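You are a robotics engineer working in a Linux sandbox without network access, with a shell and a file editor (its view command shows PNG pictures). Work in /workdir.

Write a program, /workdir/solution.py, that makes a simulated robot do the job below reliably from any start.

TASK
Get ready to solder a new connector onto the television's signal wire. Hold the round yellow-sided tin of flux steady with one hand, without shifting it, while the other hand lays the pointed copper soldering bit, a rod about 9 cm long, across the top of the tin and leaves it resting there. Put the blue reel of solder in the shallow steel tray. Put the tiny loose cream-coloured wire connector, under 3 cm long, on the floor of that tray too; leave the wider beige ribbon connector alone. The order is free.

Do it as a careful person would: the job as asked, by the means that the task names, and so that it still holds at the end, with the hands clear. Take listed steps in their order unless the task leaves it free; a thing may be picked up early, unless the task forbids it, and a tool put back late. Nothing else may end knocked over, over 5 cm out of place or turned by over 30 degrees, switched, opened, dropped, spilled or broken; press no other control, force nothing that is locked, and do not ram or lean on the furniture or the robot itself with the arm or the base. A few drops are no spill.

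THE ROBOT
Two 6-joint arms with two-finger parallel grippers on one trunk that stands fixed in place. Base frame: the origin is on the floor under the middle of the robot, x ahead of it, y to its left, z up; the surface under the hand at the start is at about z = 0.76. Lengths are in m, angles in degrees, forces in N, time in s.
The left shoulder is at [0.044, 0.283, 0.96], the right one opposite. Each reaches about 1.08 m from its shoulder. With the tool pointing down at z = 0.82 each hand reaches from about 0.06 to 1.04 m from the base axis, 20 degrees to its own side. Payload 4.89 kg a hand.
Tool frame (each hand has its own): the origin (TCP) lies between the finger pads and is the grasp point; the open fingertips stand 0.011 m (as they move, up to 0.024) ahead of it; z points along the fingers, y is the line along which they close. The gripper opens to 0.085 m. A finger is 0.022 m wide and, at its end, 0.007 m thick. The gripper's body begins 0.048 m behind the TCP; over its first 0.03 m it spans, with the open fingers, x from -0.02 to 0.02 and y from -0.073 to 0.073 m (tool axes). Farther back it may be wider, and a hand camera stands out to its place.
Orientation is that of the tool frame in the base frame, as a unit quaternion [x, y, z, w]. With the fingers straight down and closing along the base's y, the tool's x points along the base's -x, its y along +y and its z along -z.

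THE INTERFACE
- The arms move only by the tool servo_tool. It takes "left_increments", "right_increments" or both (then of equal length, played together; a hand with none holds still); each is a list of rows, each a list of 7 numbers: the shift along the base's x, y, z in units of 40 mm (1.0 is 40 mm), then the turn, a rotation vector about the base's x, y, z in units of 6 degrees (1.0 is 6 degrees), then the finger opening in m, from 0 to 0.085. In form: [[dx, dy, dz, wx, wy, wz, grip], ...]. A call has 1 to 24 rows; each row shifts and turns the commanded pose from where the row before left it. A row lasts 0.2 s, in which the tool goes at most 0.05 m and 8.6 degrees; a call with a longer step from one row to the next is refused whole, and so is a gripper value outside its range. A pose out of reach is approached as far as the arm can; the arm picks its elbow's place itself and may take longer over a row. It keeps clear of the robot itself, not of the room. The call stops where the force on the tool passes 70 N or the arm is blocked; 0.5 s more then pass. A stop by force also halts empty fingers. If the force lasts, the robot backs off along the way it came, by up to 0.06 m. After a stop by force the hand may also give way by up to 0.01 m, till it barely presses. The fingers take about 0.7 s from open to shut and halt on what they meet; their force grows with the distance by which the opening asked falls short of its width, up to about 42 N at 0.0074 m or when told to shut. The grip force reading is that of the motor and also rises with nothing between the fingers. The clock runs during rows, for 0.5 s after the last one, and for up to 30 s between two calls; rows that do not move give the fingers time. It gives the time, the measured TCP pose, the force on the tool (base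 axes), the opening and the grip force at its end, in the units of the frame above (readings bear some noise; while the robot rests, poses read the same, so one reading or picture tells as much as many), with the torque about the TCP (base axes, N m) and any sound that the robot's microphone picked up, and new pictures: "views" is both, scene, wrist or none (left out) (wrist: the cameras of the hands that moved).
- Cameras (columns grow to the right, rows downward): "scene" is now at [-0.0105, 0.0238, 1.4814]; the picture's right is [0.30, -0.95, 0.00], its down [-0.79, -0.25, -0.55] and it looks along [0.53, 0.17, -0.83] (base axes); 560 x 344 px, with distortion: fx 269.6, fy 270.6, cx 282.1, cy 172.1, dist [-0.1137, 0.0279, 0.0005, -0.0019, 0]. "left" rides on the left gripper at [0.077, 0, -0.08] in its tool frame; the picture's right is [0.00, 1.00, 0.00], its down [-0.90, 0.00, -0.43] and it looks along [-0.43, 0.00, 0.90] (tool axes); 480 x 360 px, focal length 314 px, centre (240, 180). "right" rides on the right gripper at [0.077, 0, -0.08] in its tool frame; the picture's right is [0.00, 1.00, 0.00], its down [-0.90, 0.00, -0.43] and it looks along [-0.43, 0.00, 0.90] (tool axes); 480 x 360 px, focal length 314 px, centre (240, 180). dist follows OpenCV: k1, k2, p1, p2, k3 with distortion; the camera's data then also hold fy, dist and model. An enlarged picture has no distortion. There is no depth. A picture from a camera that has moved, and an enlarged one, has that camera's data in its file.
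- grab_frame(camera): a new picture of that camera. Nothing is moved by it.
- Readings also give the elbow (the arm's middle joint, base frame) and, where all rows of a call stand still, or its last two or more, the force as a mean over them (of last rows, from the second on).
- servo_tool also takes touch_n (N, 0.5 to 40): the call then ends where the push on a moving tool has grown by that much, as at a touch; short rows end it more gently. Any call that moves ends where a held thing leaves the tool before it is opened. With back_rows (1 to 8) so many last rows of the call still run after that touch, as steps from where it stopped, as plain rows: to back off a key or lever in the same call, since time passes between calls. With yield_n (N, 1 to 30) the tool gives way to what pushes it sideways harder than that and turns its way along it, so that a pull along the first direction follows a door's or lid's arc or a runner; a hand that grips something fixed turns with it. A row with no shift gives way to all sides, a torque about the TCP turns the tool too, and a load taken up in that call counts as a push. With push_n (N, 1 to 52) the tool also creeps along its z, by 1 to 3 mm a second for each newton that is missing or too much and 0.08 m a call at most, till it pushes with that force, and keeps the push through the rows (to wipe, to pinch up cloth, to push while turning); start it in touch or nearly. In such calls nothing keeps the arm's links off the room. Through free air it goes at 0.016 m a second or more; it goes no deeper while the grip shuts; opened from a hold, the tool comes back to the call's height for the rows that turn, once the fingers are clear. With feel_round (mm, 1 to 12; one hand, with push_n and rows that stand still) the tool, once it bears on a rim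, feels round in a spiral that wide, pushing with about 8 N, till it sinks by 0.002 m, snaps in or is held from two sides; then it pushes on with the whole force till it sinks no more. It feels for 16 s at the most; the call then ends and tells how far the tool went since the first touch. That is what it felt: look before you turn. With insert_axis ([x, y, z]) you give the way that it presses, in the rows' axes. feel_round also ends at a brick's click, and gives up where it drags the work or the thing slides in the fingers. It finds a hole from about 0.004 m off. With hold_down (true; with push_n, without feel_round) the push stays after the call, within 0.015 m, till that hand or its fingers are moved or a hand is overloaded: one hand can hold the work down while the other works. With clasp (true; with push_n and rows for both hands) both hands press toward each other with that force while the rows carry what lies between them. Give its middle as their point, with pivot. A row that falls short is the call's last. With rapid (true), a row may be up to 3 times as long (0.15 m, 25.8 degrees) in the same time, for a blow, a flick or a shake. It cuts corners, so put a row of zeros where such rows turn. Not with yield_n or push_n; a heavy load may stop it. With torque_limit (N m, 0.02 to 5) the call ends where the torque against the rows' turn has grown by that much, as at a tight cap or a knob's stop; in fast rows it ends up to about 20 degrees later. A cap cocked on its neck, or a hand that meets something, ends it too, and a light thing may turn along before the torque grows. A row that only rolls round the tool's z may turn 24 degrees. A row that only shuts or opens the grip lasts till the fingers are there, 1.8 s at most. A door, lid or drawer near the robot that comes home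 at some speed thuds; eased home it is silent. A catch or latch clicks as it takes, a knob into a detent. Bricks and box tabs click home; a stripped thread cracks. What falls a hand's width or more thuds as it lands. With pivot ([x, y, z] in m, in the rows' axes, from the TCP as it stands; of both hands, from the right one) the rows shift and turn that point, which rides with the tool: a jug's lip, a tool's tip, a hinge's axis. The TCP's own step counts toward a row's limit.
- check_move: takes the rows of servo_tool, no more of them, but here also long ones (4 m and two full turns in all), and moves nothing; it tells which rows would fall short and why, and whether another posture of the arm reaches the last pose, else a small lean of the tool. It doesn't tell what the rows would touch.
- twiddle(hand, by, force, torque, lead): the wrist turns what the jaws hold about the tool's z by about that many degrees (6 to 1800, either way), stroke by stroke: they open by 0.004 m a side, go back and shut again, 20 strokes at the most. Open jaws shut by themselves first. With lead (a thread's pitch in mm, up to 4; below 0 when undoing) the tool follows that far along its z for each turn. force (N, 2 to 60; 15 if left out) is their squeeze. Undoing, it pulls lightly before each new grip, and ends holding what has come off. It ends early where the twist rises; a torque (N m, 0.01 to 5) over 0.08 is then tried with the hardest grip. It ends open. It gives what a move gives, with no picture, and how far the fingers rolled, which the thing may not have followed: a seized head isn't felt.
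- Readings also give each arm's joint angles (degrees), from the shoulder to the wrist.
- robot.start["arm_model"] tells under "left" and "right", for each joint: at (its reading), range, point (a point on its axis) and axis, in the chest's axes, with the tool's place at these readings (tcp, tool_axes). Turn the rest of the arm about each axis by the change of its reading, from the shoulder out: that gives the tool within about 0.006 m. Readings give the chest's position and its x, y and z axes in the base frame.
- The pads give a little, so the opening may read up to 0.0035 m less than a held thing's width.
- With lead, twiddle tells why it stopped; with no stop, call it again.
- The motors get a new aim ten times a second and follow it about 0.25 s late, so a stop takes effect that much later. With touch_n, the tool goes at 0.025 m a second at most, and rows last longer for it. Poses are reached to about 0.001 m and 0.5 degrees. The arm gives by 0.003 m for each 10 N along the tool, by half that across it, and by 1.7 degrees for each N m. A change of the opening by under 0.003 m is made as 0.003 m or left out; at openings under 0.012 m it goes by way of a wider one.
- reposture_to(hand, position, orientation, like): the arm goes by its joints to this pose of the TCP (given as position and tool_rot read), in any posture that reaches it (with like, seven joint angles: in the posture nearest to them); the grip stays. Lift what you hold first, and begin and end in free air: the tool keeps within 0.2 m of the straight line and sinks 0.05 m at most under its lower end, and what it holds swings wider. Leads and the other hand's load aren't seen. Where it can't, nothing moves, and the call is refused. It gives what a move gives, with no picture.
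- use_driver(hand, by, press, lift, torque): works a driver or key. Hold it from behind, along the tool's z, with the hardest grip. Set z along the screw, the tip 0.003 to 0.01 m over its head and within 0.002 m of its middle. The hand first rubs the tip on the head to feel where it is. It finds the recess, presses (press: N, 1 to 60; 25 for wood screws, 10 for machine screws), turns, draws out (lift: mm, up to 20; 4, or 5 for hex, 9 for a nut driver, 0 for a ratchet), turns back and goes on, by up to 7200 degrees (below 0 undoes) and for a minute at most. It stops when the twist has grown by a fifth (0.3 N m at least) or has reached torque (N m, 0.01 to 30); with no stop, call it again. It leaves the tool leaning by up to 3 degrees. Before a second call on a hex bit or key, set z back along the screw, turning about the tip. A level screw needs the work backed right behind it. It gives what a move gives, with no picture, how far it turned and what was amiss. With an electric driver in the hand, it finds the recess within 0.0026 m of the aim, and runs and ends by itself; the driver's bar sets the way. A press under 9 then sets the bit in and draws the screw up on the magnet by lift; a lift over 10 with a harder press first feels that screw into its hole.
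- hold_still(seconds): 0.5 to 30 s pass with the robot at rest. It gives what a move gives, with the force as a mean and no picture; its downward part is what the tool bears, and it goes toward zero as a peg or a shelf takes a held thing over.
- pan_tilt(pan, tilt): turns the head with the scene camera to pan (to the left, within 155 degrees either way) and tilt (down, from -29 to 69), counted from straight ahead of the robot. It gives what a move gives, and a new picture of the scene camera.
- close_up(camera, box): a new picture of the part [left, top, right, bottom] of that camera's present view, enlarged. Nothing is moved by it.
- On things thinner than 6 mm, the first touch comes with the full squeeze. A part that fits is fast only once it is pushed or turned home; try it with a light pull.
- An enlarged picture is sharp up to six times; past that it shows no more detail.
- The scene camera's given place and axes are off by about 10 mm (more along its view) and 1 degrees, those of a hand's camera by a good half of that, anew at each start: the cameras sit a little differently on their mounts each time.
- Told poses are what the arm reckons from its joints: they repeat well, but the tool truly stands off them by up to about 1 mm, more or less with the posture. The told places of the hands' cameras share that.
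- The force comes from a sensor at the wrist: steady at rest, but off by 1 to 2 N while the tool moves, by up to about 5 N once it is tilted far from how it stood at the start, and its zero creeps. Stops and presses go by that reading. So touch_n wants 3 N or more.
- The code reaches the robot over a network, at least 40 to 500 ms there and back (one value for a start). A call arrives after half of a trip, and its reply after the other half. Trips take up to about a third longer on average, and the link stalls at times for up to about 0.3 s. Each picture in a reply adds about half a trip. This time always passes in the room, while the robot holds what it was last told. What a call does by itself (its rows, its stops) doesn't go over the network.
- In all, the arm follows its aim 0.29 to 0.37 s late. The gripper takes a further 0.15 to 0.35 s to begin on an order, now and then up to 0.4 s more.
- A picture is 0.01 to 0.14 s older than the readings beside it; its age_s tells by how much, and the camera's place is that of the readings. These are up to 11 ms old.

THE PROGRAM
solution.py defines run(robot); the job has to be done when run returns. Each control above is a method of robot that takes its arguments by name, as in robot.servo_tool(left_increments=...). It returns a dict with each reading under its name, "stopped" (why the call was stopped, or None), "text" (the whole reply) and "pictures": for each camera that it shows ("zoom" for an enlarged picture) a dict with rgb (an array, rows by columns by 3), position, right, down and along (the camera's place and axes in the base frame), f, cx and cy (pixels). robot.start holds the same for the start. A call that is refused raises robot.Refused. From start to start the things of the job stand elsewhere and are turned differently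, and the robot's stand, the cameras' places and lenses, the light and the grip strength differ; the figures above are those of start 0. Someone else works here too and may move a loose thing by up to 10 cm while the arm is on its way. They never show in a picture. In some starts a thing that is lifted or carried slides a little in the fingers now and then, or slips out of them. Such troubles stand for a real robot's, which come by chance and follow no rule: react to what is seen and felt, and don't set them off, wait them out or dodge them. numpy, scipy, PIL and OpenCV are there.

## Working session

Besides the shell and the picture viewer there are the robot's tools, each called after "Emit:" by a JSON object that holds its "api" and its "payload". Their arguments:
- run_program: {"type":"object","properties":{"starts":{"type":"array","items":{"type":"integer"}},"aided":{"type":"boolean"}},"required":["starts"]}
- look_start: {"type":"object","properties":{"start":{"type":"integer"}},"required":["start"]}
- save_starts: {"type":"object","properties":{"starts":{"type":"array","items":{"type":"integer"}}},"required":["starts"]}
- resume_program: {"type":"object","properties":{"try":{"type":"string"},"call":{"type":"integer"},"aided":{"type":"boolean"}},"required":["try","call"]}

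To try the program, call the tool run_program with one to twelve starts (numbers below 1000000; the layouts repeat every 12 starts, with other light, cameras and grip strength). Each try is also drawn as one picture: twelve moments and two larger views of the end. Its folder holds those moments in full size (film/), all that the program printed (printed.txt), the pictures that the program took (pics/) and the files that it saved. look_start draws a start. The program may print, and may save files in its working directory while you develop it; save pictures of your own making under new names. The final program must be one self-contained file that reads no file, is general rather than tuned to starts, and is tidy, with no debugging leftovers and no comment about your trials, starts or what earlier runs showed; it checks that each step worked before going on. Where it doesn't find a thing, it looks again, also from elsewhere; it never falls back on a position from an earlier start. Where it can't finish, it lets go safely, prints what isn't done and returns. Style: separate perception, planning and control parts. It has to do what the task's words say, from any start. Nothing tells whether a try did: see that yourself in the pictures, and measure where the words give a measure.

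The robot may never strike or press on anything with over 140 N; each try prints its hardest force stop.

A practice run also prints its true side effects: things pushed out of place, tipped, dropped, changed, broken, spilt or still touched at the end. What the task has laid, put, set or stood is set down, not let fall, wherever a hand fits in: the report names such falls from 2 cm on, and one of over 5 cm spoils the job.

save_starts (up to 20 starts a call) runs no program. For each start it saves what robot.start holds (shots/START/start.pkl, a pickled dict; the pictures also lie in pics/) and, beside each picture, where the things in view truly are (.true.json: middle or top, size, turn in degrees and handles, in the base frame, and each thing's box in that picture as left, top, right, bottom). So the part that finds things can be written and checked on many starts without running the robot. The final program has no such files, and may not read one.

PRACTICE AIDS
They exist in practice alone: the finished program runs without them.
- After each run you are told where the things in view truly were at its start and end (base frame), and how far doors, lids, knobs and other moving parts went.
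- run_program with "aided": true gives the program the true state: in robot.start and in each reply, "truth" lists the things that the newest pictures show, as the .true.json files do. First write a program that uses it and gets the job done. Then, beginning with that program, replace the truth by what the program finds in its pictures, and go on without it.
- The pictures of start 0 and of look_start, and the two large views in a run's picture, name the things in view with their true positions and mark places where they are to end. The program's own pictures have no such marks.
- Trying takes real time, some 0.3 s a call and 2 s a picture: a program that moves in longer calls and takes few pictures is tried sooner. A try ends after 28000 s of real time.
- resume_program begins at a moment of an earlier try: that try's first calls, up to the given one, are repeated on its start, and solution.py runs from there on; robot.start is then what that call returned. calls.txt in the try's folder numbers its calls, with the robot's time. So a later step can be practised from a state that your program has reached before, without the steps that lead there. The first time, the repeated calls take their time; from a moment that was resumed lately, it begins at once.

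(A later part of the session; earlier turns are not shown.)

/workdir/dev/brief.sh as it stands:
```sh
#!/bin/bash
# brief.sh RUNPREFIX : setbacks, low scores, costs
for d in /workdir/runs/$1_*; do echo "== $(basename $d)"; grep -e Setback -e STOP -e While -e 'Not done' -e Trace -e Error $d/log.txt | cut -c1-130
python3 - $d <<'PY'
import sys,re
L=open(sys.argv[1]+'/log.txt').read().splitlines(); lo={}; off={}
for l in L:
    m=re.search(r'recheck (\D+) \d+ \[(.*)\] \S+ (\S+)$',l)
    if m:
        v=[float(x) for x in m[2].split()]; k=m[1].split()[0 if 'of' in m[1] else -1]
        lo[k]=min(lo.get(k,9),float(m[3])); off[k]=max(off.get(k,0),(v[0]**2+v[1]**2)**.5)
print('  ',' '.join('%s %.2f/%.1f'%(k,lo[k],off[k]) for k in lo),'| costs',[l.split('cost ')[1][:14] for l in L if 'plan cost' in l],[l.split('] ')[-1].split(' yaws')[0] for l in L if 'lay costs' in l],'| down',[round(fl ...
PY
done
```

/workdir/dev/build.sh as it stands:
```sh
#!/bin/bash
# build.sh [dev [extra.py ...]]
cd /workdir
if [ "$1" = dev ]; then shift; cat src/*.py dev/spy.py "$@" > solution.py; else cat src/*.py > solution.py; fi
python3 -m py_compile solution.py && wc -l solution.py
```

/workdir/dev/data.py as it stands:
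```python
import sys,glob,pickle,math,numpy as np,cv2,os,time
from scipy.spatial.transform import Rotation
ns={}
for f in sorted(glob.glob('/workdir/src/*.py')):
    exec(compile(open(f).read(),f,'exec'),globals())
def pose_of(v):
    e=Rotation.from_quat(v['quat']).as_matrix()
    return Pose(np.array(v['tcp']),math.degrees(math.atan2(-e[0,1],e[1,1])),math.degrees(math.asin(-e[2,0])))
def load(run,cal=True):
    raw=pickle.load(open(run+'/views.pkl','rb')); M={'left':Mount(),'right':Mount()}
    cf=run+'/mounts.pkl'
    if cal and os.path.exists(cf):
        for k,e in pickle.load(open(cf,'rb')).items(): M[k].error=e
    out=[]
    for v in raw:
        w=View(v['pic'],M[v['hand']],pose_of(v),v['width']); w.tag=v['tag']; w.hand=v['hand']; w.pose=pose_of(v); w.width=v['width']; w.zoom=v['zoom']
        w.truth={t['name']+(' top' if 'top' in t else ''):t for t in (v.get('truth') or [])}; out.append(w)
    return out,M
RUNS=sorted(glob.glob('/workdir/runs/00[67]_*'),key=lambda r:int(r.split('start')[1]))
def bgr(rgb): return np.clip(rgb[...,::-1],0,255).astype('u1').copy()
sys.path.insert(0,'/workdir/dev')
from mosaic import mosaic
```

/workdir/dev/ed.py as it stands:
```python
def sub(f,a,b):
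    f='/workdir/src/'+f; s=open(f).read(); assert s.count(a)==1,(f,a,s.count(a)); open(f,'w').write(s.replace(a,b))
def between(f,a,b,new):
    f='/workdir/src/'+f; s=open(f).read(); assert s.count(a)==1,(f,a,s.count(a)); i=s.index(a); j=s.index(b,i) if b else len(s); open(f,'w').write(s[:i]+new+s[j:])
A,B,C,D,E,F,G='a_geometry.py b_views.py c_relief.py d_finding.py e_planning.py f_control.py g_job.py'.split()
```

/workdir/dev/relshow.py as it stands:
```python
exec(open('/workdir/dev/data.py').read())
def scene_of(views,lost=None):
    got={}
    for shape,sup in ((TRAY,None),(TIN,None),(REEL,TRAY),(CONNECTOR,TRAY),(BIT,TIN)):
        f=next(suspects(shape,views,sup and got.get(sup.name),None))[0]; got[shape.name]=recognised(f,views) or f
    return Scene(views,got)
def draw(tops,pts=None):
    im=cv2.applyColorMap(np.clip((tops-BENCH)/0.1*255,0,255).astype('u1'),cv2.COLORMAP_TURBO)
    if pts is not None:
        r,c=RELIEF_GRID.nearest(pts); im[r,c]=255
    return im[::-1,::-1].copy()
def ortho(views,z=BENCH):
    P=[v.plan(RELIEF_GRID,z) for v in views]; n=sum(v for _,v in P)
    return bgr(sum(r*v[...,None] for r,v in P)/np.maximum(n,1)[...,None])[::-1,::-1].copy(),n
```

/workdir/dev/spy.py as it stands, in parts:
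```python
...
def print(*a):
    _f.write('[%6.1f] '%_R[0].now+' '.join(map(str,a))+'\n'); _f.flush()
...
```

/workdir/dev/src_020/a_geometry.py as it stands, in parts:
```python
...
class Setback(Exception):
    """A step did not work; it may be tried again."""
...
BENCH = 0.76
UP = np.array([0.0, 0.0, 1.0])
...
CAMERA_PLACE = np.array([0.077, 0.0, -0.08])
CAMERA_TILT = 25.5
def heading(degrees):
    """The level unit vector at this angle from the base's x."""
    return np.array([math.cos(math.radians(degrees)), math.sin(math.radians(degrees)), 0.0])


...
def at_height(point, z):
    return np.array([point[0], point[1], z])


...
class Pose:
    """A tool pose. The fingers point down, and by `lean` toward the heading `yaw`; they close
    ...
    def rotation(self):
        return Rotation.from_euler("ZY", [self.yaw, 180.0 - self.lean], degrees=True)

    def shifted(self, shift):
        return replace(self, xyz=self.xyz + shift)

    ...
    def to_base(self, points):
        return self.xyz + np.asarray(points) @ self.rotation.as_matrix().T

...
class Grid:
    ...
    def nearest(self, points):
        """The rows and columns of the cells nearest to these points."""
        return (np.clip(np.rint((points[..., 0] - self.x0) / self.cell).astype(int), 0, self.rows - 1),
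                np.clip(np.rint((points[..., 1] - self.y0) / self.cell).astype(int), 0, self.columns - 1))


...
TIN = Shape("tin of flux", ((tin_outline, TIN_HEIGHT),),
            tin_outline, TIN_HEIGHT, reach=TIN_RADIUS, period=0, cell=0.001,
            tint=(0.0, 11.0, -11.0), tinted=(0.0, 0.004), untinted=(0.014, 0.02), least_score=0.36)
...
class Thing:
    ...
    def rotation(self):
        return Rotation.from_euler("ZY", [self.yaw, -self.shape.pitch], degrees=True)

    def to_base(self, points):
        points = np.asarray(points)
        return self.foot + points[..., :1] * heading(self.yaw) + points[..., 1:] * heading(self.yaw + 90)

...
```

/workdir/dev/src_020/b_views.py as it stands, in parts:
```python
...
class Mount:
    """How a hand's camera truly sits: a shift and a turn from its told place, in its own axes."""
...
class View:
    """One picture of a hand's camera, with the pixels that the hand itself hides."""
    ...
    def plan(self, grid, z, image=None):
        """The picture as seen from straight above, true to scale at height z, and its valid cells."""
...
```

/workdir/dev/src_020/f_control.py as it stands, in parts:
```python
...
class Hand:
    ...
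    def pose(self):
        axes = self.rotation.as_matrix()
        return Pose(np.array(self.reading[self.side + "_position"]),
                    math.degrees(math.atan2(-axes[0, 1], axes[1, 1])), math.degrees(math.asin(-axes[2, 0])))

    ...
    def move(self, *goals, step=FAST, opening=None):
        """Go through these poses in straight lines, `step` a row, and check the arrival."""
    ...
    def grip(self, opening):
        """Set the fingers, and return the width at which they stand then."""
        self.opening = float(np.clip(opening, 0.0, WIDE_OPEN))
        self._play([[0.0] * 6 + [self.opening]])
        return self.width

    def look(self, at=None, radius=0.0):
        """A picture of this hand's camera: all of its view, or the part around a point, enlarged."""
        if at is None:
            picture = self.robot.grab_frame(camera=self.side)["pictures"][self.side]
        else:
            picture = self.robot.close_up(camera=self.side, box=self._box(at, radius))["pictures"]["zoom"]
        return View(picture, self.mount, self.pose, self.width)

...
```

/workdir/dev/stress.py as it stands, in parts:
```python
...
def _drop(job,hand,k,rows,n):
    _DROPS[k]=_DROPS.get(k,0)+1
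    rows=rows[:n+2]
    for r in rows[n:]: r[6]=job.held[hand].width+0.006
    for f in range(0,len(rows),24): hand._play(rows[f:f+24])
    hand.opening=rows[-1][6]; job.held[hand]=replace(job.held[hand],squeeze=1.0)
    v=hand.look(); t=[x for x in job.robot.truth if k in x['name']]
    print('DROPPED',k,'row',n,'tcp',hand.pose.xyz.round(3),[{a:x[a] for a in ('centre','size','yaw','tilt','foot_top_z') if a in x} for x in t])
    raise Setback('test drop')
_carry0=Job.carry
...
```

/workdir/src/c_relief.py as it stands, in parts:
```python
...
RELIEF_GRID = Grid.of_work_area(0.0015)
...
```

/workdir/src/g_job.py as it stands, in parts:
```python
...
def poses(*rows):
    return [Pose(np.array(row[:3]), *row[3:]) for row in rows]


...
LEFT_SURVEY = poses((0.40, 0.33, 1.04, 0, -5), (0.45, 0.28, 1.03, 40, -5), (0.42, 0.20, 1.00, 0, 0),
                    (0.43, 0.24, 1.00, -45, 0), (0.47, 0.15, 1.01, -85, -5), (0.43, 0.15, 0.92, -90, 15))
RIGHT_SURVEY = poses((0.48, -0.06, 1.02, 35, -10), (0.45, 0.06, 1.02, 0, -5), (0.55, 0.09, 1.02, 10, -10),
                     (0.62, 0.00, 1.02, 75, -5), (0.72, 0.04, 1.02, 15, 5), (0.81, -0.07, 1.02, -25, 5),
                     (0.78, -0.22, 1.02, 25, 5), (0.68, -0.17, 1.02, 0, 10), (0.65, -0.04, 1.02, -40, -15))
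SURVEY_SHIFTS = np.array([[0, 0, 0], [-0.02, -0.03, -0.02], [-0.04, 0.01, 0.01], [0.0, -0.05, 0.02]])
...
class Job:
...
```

Emit:
{"api": "run_program", "payload": {"starts": [22,36,15,31], "aided": true}}

```text
start 22: the program ran to its end; ended at 173 s after 96 calls; force stops 0; side effects: none; picture: runs/021_start22/film.png
truly, at the start (base frame, m): flux tin middle [0.522, 0.129, 0.769], turned -22.0 degrees; copper soldering bit middle [0.46, 0.218, 0.765], turned -90.0 degrees; solder reel middle [0.664, 0.062, 0.773], turned -166.0 degrees; parts tray top [0.86, -0.12, 0.763], turned -95.0 degrees; cream wire connector middle [0.595, 0.089, 0.763], turned -6.0 degrees; anode lead middle [0.683, 0.37, 0.897]; neck board harness middle [0.566, 0.392, 0.874]; yoke harness middle [0.652, 0.417, 0.867]; opened television middle [0.644, 0.458, 0.926], turned -57.0 degrees; TV main board middle [0.647, 0.344, 0.807], turned -57.0 degrees; red speaker wire middle [0.544, 0.537, 0.781]; heat sink middle [0.566, -0.226, 0.775], turned -40.0 degrees; tester switch middle [0.687, -0.085, 0.795], turned to -10.0 degrees (shut -10.0, open 10.0); far socket switch middle [0.505, -0.277, 0.798], turned to -10.0 degrees (shut -10.0, open 10.0); AV line tester middle [0.7, -0.12, 0.777], turned -86.0 degrees; middle socket switch middle [0.467, -0.255, 0.798], turned to -10.0 degrees (shut -10.0, open 10.0)
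truly, at the end (base frame, m): flux tin middle [0.521, 0.128, 0.769], turned -22.0 degrees; copper soldering bit middle [0.521, 0.124, 0.782], turned -87.0 degrees; solder reel middle [0.861, -0.119, 0.777], turned 75.0 degrees; parts tray top [0.86, -0.12, 0.763], turned -95.0 degrees; cream wire connector middle [0.872, -0.093, 0.767], turned 41.0 degrees; far socket switch middle [0.505, -0.277, 0.798], turned to -10.0 degrees (shut -10.0, open 10.0); black plug adapter middle [0.449, -0.286, 0.812], turned -30.0 degrees; middle socket switch middle [0.467, -0.255, 0.798], turned to -10.0 degrees (shut -10.0, open 10.0); heat sink middle [0.566, -0.226, 0.775], turned -40.0 degrees; orange iron plug middle [0.416, -0.26, 0.808], turned -30.0 degrees; near socket switch middle [0.431, -0.234, 0.798], turned to -10.0 degrees (shut -10.0, open 10.0); screw middle [0.535, -0.177, 0.762], turned -140.0 degrees; soldering iron middle [0.5, -0.229, 0.773], turned -33.0 degrees; red slider middle [0.496, -0.145, 0.774], slid to -0.0 (shut 0.0, open 0.012); screw middle [0.504, -0.177, 0.762], turned 150.0 degrees; extension board middle [0.457, -0.272, 0.778], turned -30.0 degrees
truly, parts that move: tester switch turns from -10 (shut) to 10 (open) degrees: -10 at the start, -10 to -10 on the way, -10 at the end; far socket switch turns from -10 (shut) to 10 (open) degrees: -10 at the start, -10 to -10 on the way, -10 at the end; middle socket switch turns from -10 (shut) to 10 (open) degrees: -10 at the start, -10 to -10 on the way, -10 at the end; near socket switch turns from -10 (shut) to 10 (open) degrees: -10 at the start, -10 to -10 on the way, -10 at the end; red slider slides from 0 (shut) to 12 (open) mm: -0 at the start, -0 to -0 on the way, -0 at the end;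 black test button slides from 0 (shut) to 1 (open) mm: -0 at the start, -0 to -0 on the way, -0 at the end; sprung battery contact slides from 0 (shut) to 4 (open) mm: -0 at the start, -0 to -0 on the way, -0 at the end; bench drawer slides from 0 (shut) to 330 (open) mm: 216 at the start, 216 to 216 on the way, 216 at the end

start 36: the program ran to its end; ended at 183 s after 96 calls; force stops 0; side effects: none; picture: runs/021_start36/film.png
truly, at the start (base frame, m): flux tin middle [0.483, 0.061, 0.769], turned -108.0 degrees; copper soldering bit middle [0.46, 0.168, 0.765], turned -90.0 degrees; solder reel middle [0.69, 0.036, 0.773], turned 171.0 degrees; parts tray top [0.86, -0.17, 0.763], turned -95.0 degrees; neck board harness middle [0.566, 0.342, 0.874]; anode lead middle [0.683, 0.32, 0.897]; yoke harness middle [0.652, 0.367, 0.867]; opened television middle [0.644, 0.408, 0.926], turned -57.0 degrees; TV main board middle [0.647, 0.294, 0.807], turned -57.0 degrees; heat sink middle [0.566, -0.276, 0.775], turned -40.0 degrees; red speaker wire middle [0.544, 0.487, 0.781]; black plug adapter middle [0.449, -0.336, 0.812], turned -30.0 degrees; middle socket switch middle [0.467, -0.305, 0.798], turned to -10.0 degrees (shut -10.0, open 10.0); screw middle [0.535, -0.227, 0.762], turned -140.0 degrees; inner mains lead middle [0.659, 0.515, 0.775]; tester switch middle [0.687, -0.135, 0.795], turned to -10.0 degrees (shut -10.0, open 10.0)
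truly, at the end (base frame, m): flux tin middle [0.483, 0.061, 0.769], turned -109.0 degrees; copper soldering bit middle [0.484, 0.06, 0.782], turned -89.0 degrees; solder reel middle [0.861, -0.171, 0.777], turned 85.0 degrees; parts tray top [0.86, -0.17, 0.763], turned -95.0 degrees; cream wire connector middle [0.874, -0.142, 0.767], turned -140.0 degrees; far socket switch middle [0.505, -0.327, 0.798], turned to -10.0 degrees (shut -10.0, open 10.0); heat sink middle [0.566, -0.276, 0.775], turned -40.0 degrees; middle socket switch middle [0.467, -0.305, 0.798], turned to -10.0 degrees (shut -10.0, open 10.0); red slider middle [0.496, -0.195, 0.774], slid to -0.0 (shut 0.0, open 0.012); black plug adapter middle [0.449, -0.336, 0.812], turned -30.0 degrees; screw middle [0.535, -0.227, 0.762], turned -140.0 degrees; disc capacitor middle [0.562, -0.184, 0.762], turned -70.0 degrees; disc capacitor middle [0.545, -0.173, 0.762], turned -150.0 degrees; black jumper wire middle [0.542, -0.178, 0.761]; slide switch middle [0.498, -0.196, 0.765], turned -4.0 degrees; disc capacitor middle [0.529, -0.179, 0.762], turned 157.0 degrees
truly, parts that move: middle socket switch turns from -10 (shut) to 10 (open) degrees: -10 at the start, -10 to -10 on the way, -10 at the end; tester switch turns from -10 (shut) to 10 (open) degrees: -10 at the start, -10 to -10 on the way, -10 at the end; near socket switch turns from -10 (shut) to 10 (open) degrees: -10 at the start, -10 to -10 on the way, -10 at the end; red slider slides from 0 (shut) to 12 (open) mm: -0 at the start, -0 to -0 on the way, -0 at the end; black test button slides from 0 (shut) to 1 (open) mm: -0 at the start, -0 to -0 on the way, -0 at the end; sprung battery contact slides from 0 (shut) to 4 (open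) mm: -0 at the start, -0 to -0 on the way, -0 at the end; bench drawer slides from 0 (shut) to 330 (open) mm: 216 at the start, 216 to 216 on the way, 216 at the end; far socket switch turns from -10 (shut) to 10 (open) degrees: -10 at the start, -10 to -10 on the way, -10 at the end

start 15: the program ran to its end; ended at 341 s after 181 calls; force stops 0; side effects: none; picture: runs/021_start15/film.png
truly, at the start (base frame, m): flux tin middle [0.483, 0.061, 0.769], turned 31.0 degrees; copper soldering bit middle [0.46, 0.168, 0.765], turned -90.0 degrees; solder reel middle [0.703, 0.029, 0.773], turned 90.0 degrees; parts tray top [0.86, -0.17, 0.763], turned -95.0 degrees; anode lead middle [0.683, 0.32, 0.897]; yoke harness middle [0.652, 0.367, 0.867]; neck board harness middle [0.566, 0.342, 0.874]; opened television middle [0.644, 0.408, 0.926], turned -57.0 degrees; TV main board middle [0.647, 0.294, 0.807], turned -57.0 degrees; tester switch middle [0.687, -0.135, 0.795], turned to -10.0 degrees (shut -10.0, open 10.0); ribbon connector middle [0.591, 0.179, 0.769], turned -13.0 degrees; red speaker wire middle [0.544, 0.487, 0.781]; inner mains lead middle [0.659, 0.515, 0.775]; pink high-voltage wire middle [0.597, 0.16, 0.766]; AV line tester middle [0.7, -0.17, 0.777], turned -86.0 degrees; screw middle [0.589, -0.126, 0.762], turned 130.0 degrees
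truly, at the end (base frame, m): flux tin middle [0.483, 0.061, 0.769], turned 30.0 degrees; copper soldering bit middle [0.482, 0.061, 0.782], turned -89.0 degrees; solder reel middle [0.856, -0.169, 0.777], turned 88.0 degrees; parts tray top [0.86, -0.17, 0.763], turned -95.0 degrees; cream wire connector middle [0.872, -0.143, 0.767], turned -140.0 degrees; far socket switch middle [0.505, -0.327, 0.798], turned to -10.0 degrees (shut -10.0, open 10.0); heat sink middle [0.566, -0.276, 0.775], turned -40.0 degrees; middle socket switch middle [0.467, -0.305, 0.798], turned to -10.0 degrees (shut -10.0, open 10.0); red slider middle [0.496, -0.195, 0.774], slid to -0.0 (shut 0.0, open 0.012); black plug adapter middle [0.449, -0.336, 0.812], turned -30.0 degrees; disc capacitor middle [0.562, -0.184, 0.762], turned -70.0 degrees; disc capacitor middle [0.545, -0.173, 0.762], turned -150.0 degrees; black jumper wire middle [0.542, -0.178, 0.761]; slide switch middle [0.498, -0.196, 0.765], turned -4.0 degrees; disc capacitor middle [0.529, -0.179, 0.762], turned 157.0 degrees; screw middle [0.504, -0.227, 0.762], turned 150.0 degrees
truly, parts that move: tester switch turns from -10 (shut) to 10 (open) degrees: -10 at the start, -10 to -10 on the way, -10 at the end; far socket switch turns from -10 (shut) to 10 (open) degrees: -10 at the start, -10 to -10 on the way, -10 at the end; red slider slides from 0 (shut) to 12 (open) mm: -0 at the start, -0 to -0 on the way, -0 at the end; black test button slides from 0 (shut) to 1 (open) mm: -0 at the start, -0 to -0 on the way, -0 at the end; sprung battery contact slides from 0 (shut) to 4 (open) mm: -0 at the start, -0 to -0 on the way, -0 at the end; bench drawer slides from 0 (shut) to 330 (open) mm: 216 at the start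, 216 to 216 on the way, 216 at the end; red power key slides from 0 (shut) to 1 (open) mm: -0 at the start, -0 to -0 on the way, -0 at the end; number 3 key slides from 0 (shut) to 1 (open) mm: -0 at the start, -0 to -0 on the way, -0 at the end

start 31: the program ran to its end; ended at 200 s after 96 calls; force stops 0; side effects: none; picture: runs/021_start31/film.png
truly, at the start (base frame, m): flux tin middle [0.53, 0.11, 0.77], turned 53.0 degrees; copper soldering bit middle [0.51, 0.218, 0.765], turned -90.0 degrees; solder reel middle [0.757, 0.076, 0.773], turned 2.0 degrees; parts tray top [0.91, -0.12, 0.763], turned -95.0 degrees; cream wire connector middle [0.622, 0.093, 0.763], turned -173.0 degrees; red slider middle [0.546, -0.145, 0.774], slid to -0.0 (shut 0.0, open 0.012); neck board harness middle [0.616, 0.392, 0.874]; near socket switch middle [0.481, -0.234, 0.798], turned to -10.0 degrees (shut -10.0, open 10.0); middle socket switch middle [0.517, -0.255, 0.798], turned to -10.0 degrees (shut -10.0, open 10.0); orange iron plug middle [0.466, -0.26, 0.808], turned -30.0 degrees; slide switch middle [0.548, -0.146, 0.765], turned -4.0 degrees; silver capacitor middle [0.511, -0.171, 0.767], turned -60.0 degrees; black plug adapter middle [0.499, -0.286, 0.812], turned -30.0 degrees; soldering iron middle [0.55, -0.229, 0.773], turned -33.0 degrees; long screw middle [0.511, -0.152, 0.762], turned -61.0 degrees; screw middle [0.554, -0.177, 0.762], turned 150.0 degrees
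truly, at the end (base frame, m): flux tin middle [0.53, 0.109, 0.769], turned 53.0 degrees; copper soldering bit middle [0.531, 0.108, 0.782], turned -90.0 degrees; solder reel middle [0.904, -0.119, 0.777], turned 86.0 degrees; parts tray top [0.91, -0.12, 0.763], turned -95.0 degrees; cream wire connector middle [0.919, -0.091, 0.767], turned -110.0 degrees; black plug adapter middle [0.499, -0.286, 0.812], turned -30.0 degrees; orange iron plug middle [0.466, -0.26, 0.808], turned -30.0 degrees; middle socket switch middle [0.517, -0.255, 0.798], turned to -10.0 degrees (shut -10.0, open 10.0); far socket switch middle [0.555, -0.277, 0.798], turned to -10.0 degrees (shut -10.0, open 10.0); near socket switch middle [0.481, -0.234, 0.798], turned to -10.0 degrees (shut -10.0, open 10.0); soldering iron middle [0.55, -0.229, 0.773], turned -33.0 degrees; extension board middle [0.507, -0.272, 0.778], turned -30.0 degrees; heat sink middle [0.616, -0.226, 0.775], turned -40.0 degrees; red slider middle [0.546, -0.145, 0.774], slid to -0.0 (shut 0.0, open 0.012); screw middle [0.554, -0.177, 0.762], turned 150.0 degrees; silver capacitor middle [0.511, -0.171, 0.767], turned -60.0 degrees
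truly, parts that move: red slider slides from 0 (shut) to 12 (open) mm: -0 at the start, -0 to -0 on the way, -0 at the end; near socket switch turns from -10 (shut) to 10 (open) degrees: -10 at the start, -10 to -10 on the way, -10 at the end; middle socket switch turns from -10 (shut) to 10 (open) degrees: -10 at the start, -10 to -10 on the way, -10 at the end; far socket switch turns from -10 (shut) to 10 (open) degrees: -10 at the start, -10 to -10 on the way, -10 at the end; tester switch turns from -10 (shut) to 10 (open) degrees: -10 at the start, -10 to -10 on the way, -10 at the end; black test button slides from 0 (shut) to 1 (open) mm: -0 at the start, -0 to -0 on the way, -0 at the end; sprung battery contact slides from 0 (shut) to 4 (open) mm: -0 at the start, -0 to -0 on the way, -0 at the end; bench drawer slides from 0 (shut) to 330 (open) mm: 216 at the start, 216 to 216 on the way, 216 at the end
```

```bash
cd /workdir && dev/brief.sh 021; grep -h -e 'laying grasp' -e 'lay costs' runs/021_*/log.txt; cat runs/021_start15/log.txt | cut -c1-160; cat > /tmp/r1.py <<'EOF'
exec(open('/workdir/dev/relshow.py').read())
ims=[]
for run,a in (('runs/021_start22',0),('runs/021_start31',0)):
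    V,M=load(run); views=V[a:a+15]
    sc=scene_of(views)
    o,n=ortho(views); o2,n2=ortho(views,BENCH+0.04); o3,n3=ortho(views,BENCH+0.08)
    cov=lambda n: cv2.applyColorMap(np.clip(n*50,0,255).astype('u1'),cv2.COLORMAP_VIRIDIS)[::-1,::-1].copy()
    ims+= [o,draw(sc.background.tops),cov(n2)]
rows=[np.hstack(ims[i:i+3]) for i in range(0,len(ims),3)]
cv2.imwrite('view/m.png',cv2.resize(np.vstack(rows),None,fx=0.9,fy=0.9,interpolation=cv2.INTER_AREA))
EOF
python3 /tmp/r1.py
```

```text
== 021_start15
[  70.9] Setback: the reel of solder is not where it should be.
[ 214.6] STOP call 115 stopped in row 4 (left hand): the held thing left the tool; the commanded pose is now the measured one
[ 214.6] Setback: the held thing slipped out of the fingers.
   reel 0.00/15.4 tray 0.54/3.2 connector 0.53/1.6 bit 0.61/2.4 tin 0.47/2.4 | costs ['0.15 put 0.14 ', '0.13 put 0.17 ', '0.01 put 1.12 '] ['  lay costs 0.05 0.05 0.05 wait 0.05', '  lay costs 0.04 0.05 0.05 wait 0.05'] | down [1.9, 0.7, -0.3]  real 449 s, calls 181, pictures 65
== 021_start22
   reel 0.71/2.4 tray 0.54/2.4 connector 0.52/1.2 bit 0.60/2.7 tin 0.44/3.7 | costs ['0.16 put 0.26 ', '0.02 put 1.12 '] ['  lay costs 0.05 0.05 0.05 wait 0.05'] | down [7.3, 1.4, 1.4]  real 233 s, calls 96, pictures 31
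== 021_start31
   reel 0.73/1.3 tray 0.60/2.7 connector 0.48/1.3 bit 0.57/1.2 tin 0.46/1.4 | costs ['0.13 put 0.53 ', '0.01 put 0.76 '] ['  lay costs 0.05 0.05 0.05 wait 0.05'] | down [1.7, 1.4, 0.2]  real 245 s, calls 96, pictures 31
== 021_start36
   reel 0.71/2.5 tray 0.59/1.2 connector 0.54/1.1 bit 0.57/2.9 tin 0.50/1.0 | costs ['0.12 put 0.17 ', '0.39 put 1.01 '] ['  lay costs 0.05 0.05 0.05 wait 0.05'] | down [1.1, 0.4, 0.4]  real 234 s, calls 96, pictures 31
[ 202.0]   laying grasp cost 0.05 copper bit
[ 202.0]   laying grasp cost 0.05 copper bit
[ 202.0]   lay costs 0.05 0.05 0.05 wait 0.05 yaws [-90, -90, 90]
[ 290.8]   laying grasp cost 0.04 copper bit
[ 290.8]   laying grasp cost 0.04 copper bit
[ 290.8]   lay costs 0.04 0.05 0.05 wait 0.05 yaws [-89, -90, 90]
[ 123.5]   laying grasp cost 0.05 copper bit
[ 123.5]   laying grasp cost 0.05 copper bit
[ 123.5]   lay costs 0.05 0.05 0.05 wait 0.05 yaws [-90, -90, 90]
[ 144.5]   laying grasp cost 0.05 copper bit
[ 144.5]   laying grasp cost 0.05 copper bit
[ 144.5]   lay costs 0.05 0.05 0.05 wait 0.05 yaws [-90, -90, 90]
[ 132.0]   laying grasp cost 0.05 copper bit
[ 132.0]   laying grasp cost 0.05 copper bit
[ 132.0]   lay costs 0.05 0.05 0.05 wait 0.05 yaws [-90, -90, 90]
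[  37.7]   suspect tray [ 0.8569 -0.172   0.76  ] 85 0.61 15 ok
[  37.7]   suspect tin of flux [0.4823 0.0607 0.76  ] 0 0.53 15 ok
[  37.7]   suspect reel of solder [0.703  0.0142 0.76  ] 91 0.66 15 ok
[  37.7]   suspect cream connector [0.4124 0.0937 0.76  ] 64 0.44 15 ok
[  37.7]   suspect copper bit [0.4595 0.1685 0.76  ] -90 0.7 15 ok
[  37.7]   plan cost 0.15 put 0.14  yaw -22 -> -28 lean 0 opening 0.054 at [ 0.856 -0.184  0.763] 85
[  37.7]   carry rise 49 49 49 43 40 38 41 41 41 44 46 49 49 49 49 49 49 49
[  69.6]   recheck reel of solder 15 [ 0.1 -0.5  0. ] 0.0 0.69
[  70.9]   recheck reel of solder 16 [ -3.5 -15.    0. ] 0.0 0.0
[  70.9] Setback: the reel of solder is not where it should be.
[ 114.4]   suspect tray [ 0.8568 -0.172   0.76  ] 85 0.62 15 ok
[ 114.4]   suspect tin of flux [0.4823 0.061  0.76  ] 0 0.54 15 ok
[ 114.4]   suspect reel of solder [ 0.7421 -0.0271  0.76  ] 94 0.67 15 ok
[ 114.4]   suspect cream connector [0.4124 0.0941 0.76  ] 64 0.43 15 ok
[ 114.4]   suspect copper bit [0.4595 0.1685 0.76  ] -90 0.69 15 ok
[ 114.4]   plan cost 0.13 put 0.17  yaw -15 -> -24 lean 0 opening 0.054 at [ 0.856 -0.184  0.763] 85
[ 114.4]   carry rise 49 49 49 48 48 48 48 49 49 49 49 49 49 43 38
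[ 146.5]   recheck reel of solder 32 [ 0.1 -0.4  0. ] 0.0 0.7
[ 147.8]   recheck reel of solder 33 [ 0.1 -0.6  0. ] 0.0 0.71
[ 154.0]   grip right 0.0 -> 0.0371 35.1
[ 158.2]   recheck tray 34 [ 2.7 -0.1  0. ] 0.0 0.54
[ 162.4]   grip right 0.047 -> 0.0476 0.1
[ 162.4]   set down, above plan 0.0019
[ 166.4]   recheck reel of solder 35 [ 0.1 -1.4  0. ] 0.0 0.73
[ 166.4]   recheck tray 36 [0.7 0.2 0. ] 0.0 0.62
[ 166.4]   plan cost 0.01 put 1.12  yaw 64 -> 40 lean 0 opening 0.022 at [ 0.872 -0.143  0.763] 400
[ 166.4]   carry rise 33 33 33 33 33 33 33 31 28 25 25 25 25 25 25 25 25 25 25 26 26 27 27 27 31 36 40 41 42 42 44 45 46 46 46 46 46
[ 173.4]   recheck cream connector 37 [ 0.6 -0.8  0. ] -1.9 0.59
[ 174.8]   recheck cream connector 38 [ 1.2 -1.   0. ] 0.0 0.59
[ 180.3]   grip right 0.004 -> 0.0088 17.8
[ 189.4]   recheck tray 39 [ 3.2 -0.2  0. ] 0.0 0.71
[ 194.2]   grip right 0.016 -> 0.0161 0.0
[ 194.2]   set down, above plan 0.0007
[ 198.8]   recheck cream connector 40 [ 1.4 -0.5  0. ] 0.0 0.53
[ 198.8]   recheck tray 41 [ 0.1 -0.1  0. ] 0.0 0.67
[ 202.0]   laying grasp cost 0.05 copper bit
[ 202.0]   laying grasp cost 0.05 copper bit
[ 202.0]   lay costs 0.05 0.05 0.05 wait 0.05 yaws [-90, -90, 90]
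[ 205.8]   recheck copper bit 42 [-0.2  0.6  0. ] -0.9 0.73
[ 207.3]   recheck copper bit 43 [0. 2. 0.] -0.9 0.71
[ 213.2]   grip left 0.0 -> 0.0101 35.7
[ 214.6] STOP call 115 stopped in row 4 (left hand): the held thing left the tool; the commanded pose is now the measured one
[ 214.6] Setback: the held thing slipped out of the fingers.
[ 215.9]   grip left 0.0174 -> 0.0178 0.1
[ 258.5]   suspect tray [ 0.8568 -0.1721  0.76  ] 85 0.59 15 ok
[ 258.5]   suspect tin of flux [0.4822 0.0609 0.76  ] 0 0.52 15 ok
[ 258.5]   suspect reel of solder [ 0.8559 -0.1852  0.763 ] 89 0.67 15 ok
[ 258.5]   suspect cream connector [ 0.8727 -0.1439  0.763 ] 39 0.27 15 ok
[ 258.5]   suspect copper bit [0.4589 0.1702 0.76  ] -89 0.68 15 ok
[ 290.8]   laying grasp cost 0.04 copper bit
[ 290.8]   laying grasp cost 0.04 copper bit
[ 290.8]   lay costs 0.04 0.05 0.05 wait 0.05 yaws [-89, -90, 90]
[ 294.4]   recheck copper bit 59 [-0.1  1.   0. ] 0.0 0.74
[ 296.0]   recheck copper bit 60 [-0.1  1.8  0. ] 0.0 0.71
[ 301.6]   grip left 0.0 -> 0.0101 35.4
[ 306.5]   recheck tin of flux 61 [ 1.1 -2.1  0. ] 0.0 0.64
[ 307.8]   recheck tin of flux 62 [ 0.7 -1.5  0. ] 0.0 0.63
[ 313.2]   grip right 0.05 -> 0.0553 14.7
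[ 321.2]   grip left 0.0174 -> 0.0175 0.1
[ 321.2]   set down, above plan -0.0003
[ 325.6]   grip right 0.07 -> 0.0703 0.0
[ 334.5]   recheck copper bit 63 [0.1 2.4 0. ] 0.9 0.61
[ 334.5]   recheck tin of flux 64 [ 1.3 -1.4  0. ] 0.0 0.47
[ 340.6] Done.
[ 340.6] END real 449 s, calls 181, pictures 65
```

View /workdir/view/m.png

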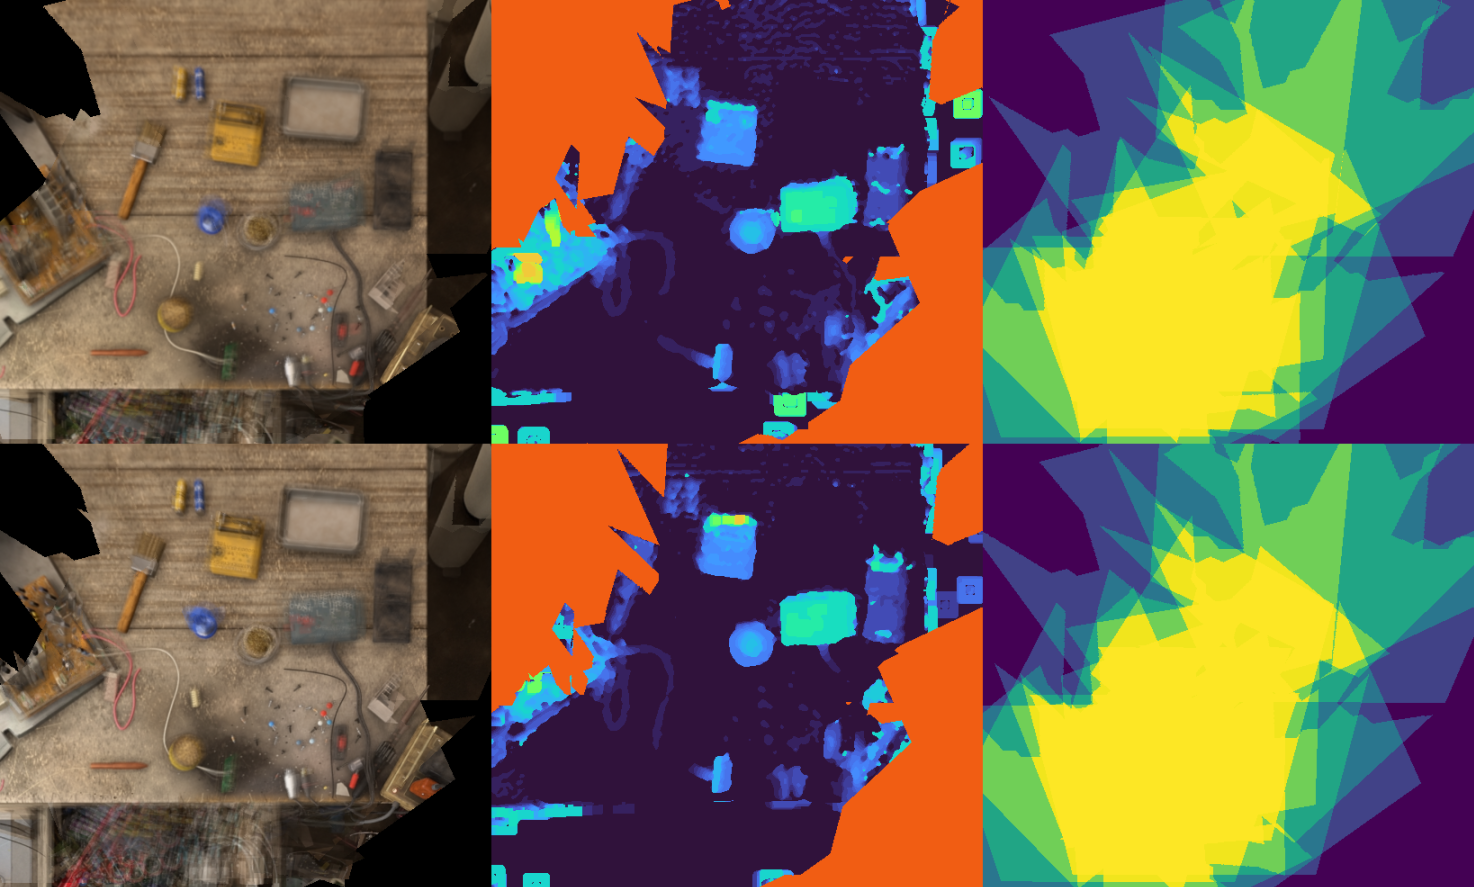

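```bash
cd /workdir && cat > /tmp/c.py <<'EOF'
exec(open('/workdir/dev/relshow.py').read())
def fake(p):
    R=p.rotation.as_matrix(); t=math.radians(CAMERA_TILT)
    pic=dict(rgb=np.ones((360,480,3)),position=p.to_base(CAMERA_PLACE),right=R@[0,1,0],down=R@[-math.cos(t),0,-math.sin(t)],along=R@[-math.sin(t),0,math.cos(t)],f=314,cx=240,cy=180)
    m=Mount(); m.error[0]=1e-6
    return View(pic,m,p,0.085)
def cov(st,z):
    n=sum(fake(p).plan(RELIEF_GRID,BENCH+z)[1] for p in st)
    im=cv2.applyColorMap(np.clip(n*50,0,255).astype('u1'),cv2.COLORMAP_VIRIDIS)
    for (x0,x1,y0,y1),c in (((.56,.87,-.14,.18),(0,0,255)),((.81,.96,-.29,-.05),(255,255,255)),((.41,.60,.07,.42),(255,0,255))):
        r,cc=RELIEF_GRID.nearest(np.array([[x0,y0],[x1,y1]])); cv2.rectangle(im,(int(cc[0]),int(r[0])),(int(cc[1]),int(r[1])),c,1)
    return im[::-1,::-1].copy()
A=LEFT_SURVEY+RIGHT_SURVEY
B=A+poses((0.71,0.09,1.02,50,5))
ims=[cov([p.shifted(s) for p in st],0.04) for st in (A,B) for s in SURVEY_SHIFTS]
cv2.imwrite('view/m.png',cv2.resize(np.vstack([np.hstack(ims[:4]),np.hstack(ims[4:])]),None,fx=.7,fy=.7,interpolation=cv2.INTER_AREA))
import json
for s in (2,6,0):
    f=glob.glob('shots/%d/*scene*.true.json'%s)+glob.glob('shots/%d/pics/*scene*.true.json'%s)
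    for g in f[:1]:
        d=json.load(open(g)); d=d if isinstance(d,list) else d.get('things',d)
        for t in d:
            if any(k in t['name'] for k in ('television','anode','yoke','tube','neck')): print(s,{k:v for k,v in t.items() if k!='box'})
EOF
python3 /tmp/c.py
```

```text
2 {'name': 'neck board harness', 'centre': [0.566, 0.292, 0.874], 'corners': [[0.571, 0.279, 0.837], [0.571, 0.306, 0.911], [0.561, 0.3, 0.885], [0.562, 0.286, 0.861]], 'top_z': 0.911}
2 {'name': 'anode lead', 'centre': [0.683, 0.27, 0.897], 'corners': [[0.757, 0.265, 0.933], [0.76, 0.299, 0.943], [0.594, 0.281, 0.846], [0.595, 0.28, 0.832]], 'top_z': 0.944}
2 {'name': 'yoke harness', 'centre': [0.652, 0.317, 0.867], 'corners': [[0.659, 0.306, 0.857], [0.64, 0.337, 0.911], [0.64, 0.337, 0.911], [0.656, 0.307, 0.844]], 'top_z': 0.911}
6 {'name': 'neck board harness', 'centre': [0.566, 0.292, 0.874], 'corners': [[0.571, 0.279, 0.837], [0.571, 0.306, 0.911], [0.561, 0.3, 0.885], [0.562, 0.286, 0.861]], 'top_z': 0.911}
6 {'name': 'anode lead', 'centre': [0.683, 0.27, 0.897], 'corners': [[0.757, 0.265, 0.933], [0.76, 0.299, 0.943], [0.594, 0.281, 0.846], [0.595, 0.28, 0.832]], 'top_z': 0.944}
6 {'name': 'yoke harness', 'centre': [0.652, 0.317, 0.867], 'corners': [[0.659, 0.306, 0.857], [0.64, 0.337, 0.911], [0.64, 0.337, 0.911], [0.656, 0.307, 0.844]], 'top_z': 0.911}
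6 {'name': 'opened television', 'centre': [0.644, 0.358, 0.926], 'size': [0.398, 0.344, 0.333], 'yaw': -57.0, 'tilt': 0, 'foot_top_z': [0.76, 1.093]}
0 {'name': 'neck board harness', 'centre': [0.566, 0.342, 0.874], 'corners': [[0.571, 0.329, 0.837], [0.571, 0.356, 0.911], [0.561, 0.35, 0.885], [0.562, 0.336, 0.861]], 'top_z': 0.911}
0 {'name': 'anode lead', 'centre': [0.683, 0.32, 0.897], 'corners': [[0.757, 0.315, 0.933], [0.76, 0.349, 0.943], [0.594, 0.331, 0.846], [0.595, 0.33, 0.832]], 'top_z': 0.944}
0 {'name': 'yoke harness', 'centre': [0.652, 0.367, 0.867], 'corners': [[0.659, 0.356, 0.857], [0.64, 0.387, 0.911], [0.64, 0.387, 0.911], [0.656, 0.357, 0.844]], 'top_z': 0.911}
0 {'name': 'opened television', 'centre': [0.644, 0.408, 0.926], 'size': [0.398, 0.344, 0.333], 'yaw': -57.0, 'tilt': 0, 'foot_top_z': [0.76, 1.093]}
```

View /workdir/view/m.png

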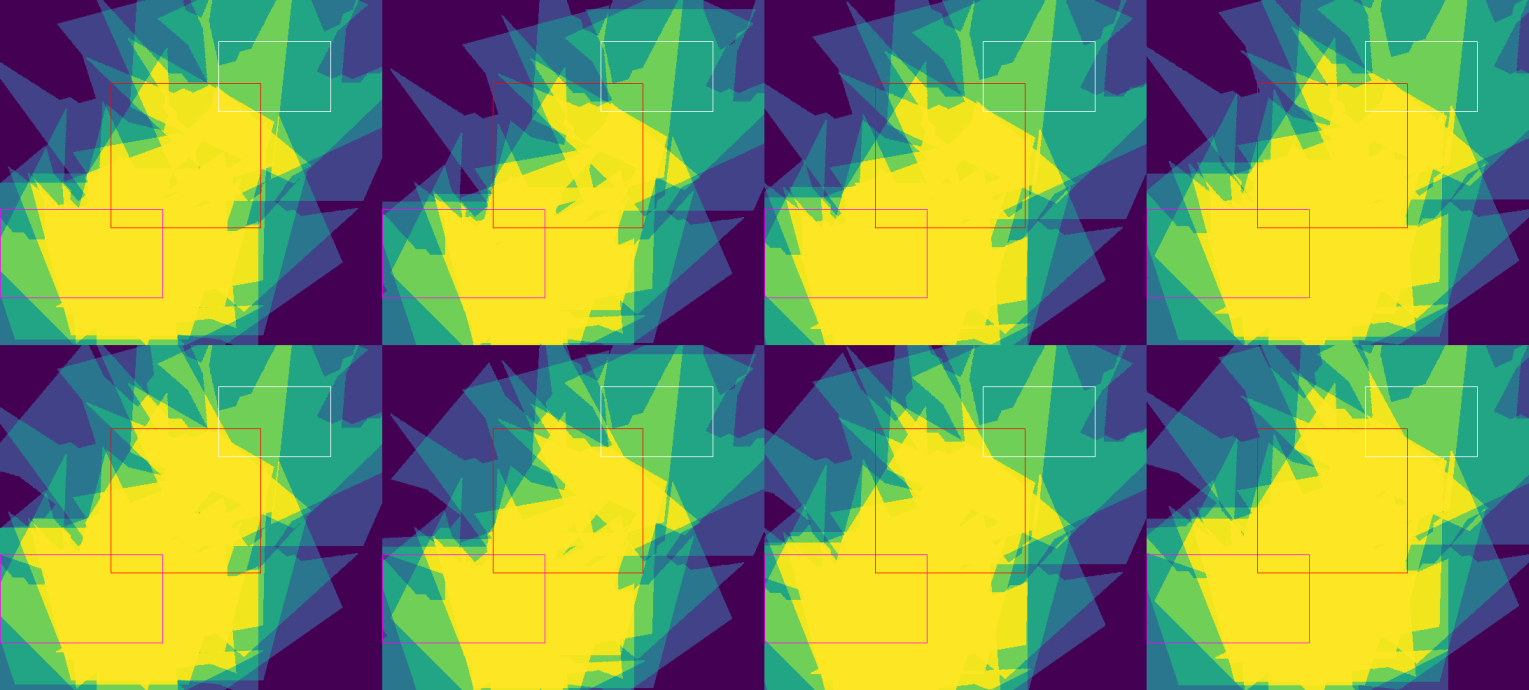

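```bash
cd /workdir && cat > /tmp/e.py <<'EOF'
exec(open('dev/ed.py').read())
between(G,'RIGHT_SURVEY = ','ATTEMPTS = 6','''RIGHT_SURVEY = poses((0.48, -0.06, 1.02, 35, -10), (0.45, 0.06, 1.02, 0, -5), (0.55, 0.09, 1.02, 10, -10),
                     (0.62, 0.00, 1.02, 75, -5), (0.71, 0.09, 1.02, 50, 5), (0.72, 0.04, 1.02, 15, 5),
                     (0.81, -0.07, 1.02, -25, 5), (0.78, -0.22, 1.02, 25, 5), (0.68, -0.17, 1.02, 0, 10),
                     (0.65, -0.04, 1.02, -40, -15))
SURVEY_SHIFTS = np.array([[0, 0, 0], [-0.02, 0.01, 0.01], [-0.02, -0.03, -0.02], [0.0, -0.05, 0.02]])
''')
EOF
python3 /tmp/e.py; cat > dev/stress_bit.py <<'EOF'


# ---- development only: lets the bit go at an awkward place ----
_N=[0]; _carry0=Job.carry
def _carry(job,hand,*path):
    if hand is job.left and len(path)==2 and _N[0]<2:
        rng=np.random.default_rng(int(job.robot.start['pictures']['left']['rgb'].sum())+_N[0]); _N[0]+=1
        tin=job.scene[TIN]; turn=rng.choice([-1,1])*rng.uniform(20,70) if _N[0]==1 else rng.uniform(-25,0)
        mid=np.array([max(tin.foot[0],path[0].xyz[0])+rng.uniform(0,0.02),tin.foot[1]+rng.uniform(0.07,0.10),0])
        z=path[0].xyz[2]
        hand.move(path[0].shifted(.05*UP),Pose(at_height(mid-0.03*heading(-90+turn),z+.05),-90+turn,5.0),step=0.018)
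        hand.move(hand.pose.shifted(-0.045*UP),step=0.018)
        hand.grip(0.02); job.held[hand]=replace(job.held[hand],squeeze=1.0)
        v=hand.look(); t=[x for x in job.robot.truth if 'copper' in x['name']]
        print('DROPPED',[{a:x[a] for a in ('centre','size','yaw','tilt','foot_top_z') if a in x} for x in t])
        raise Setback('test drop')
    _carry0(job,hand,*path)
Job.carry=_carry
Job.stow_reel=lambda s: None
Job.stow_connector=lambda s: None
EOF
dev/build.sh dev dev/stress_bit.py
```

```text
1394 solution.py
```

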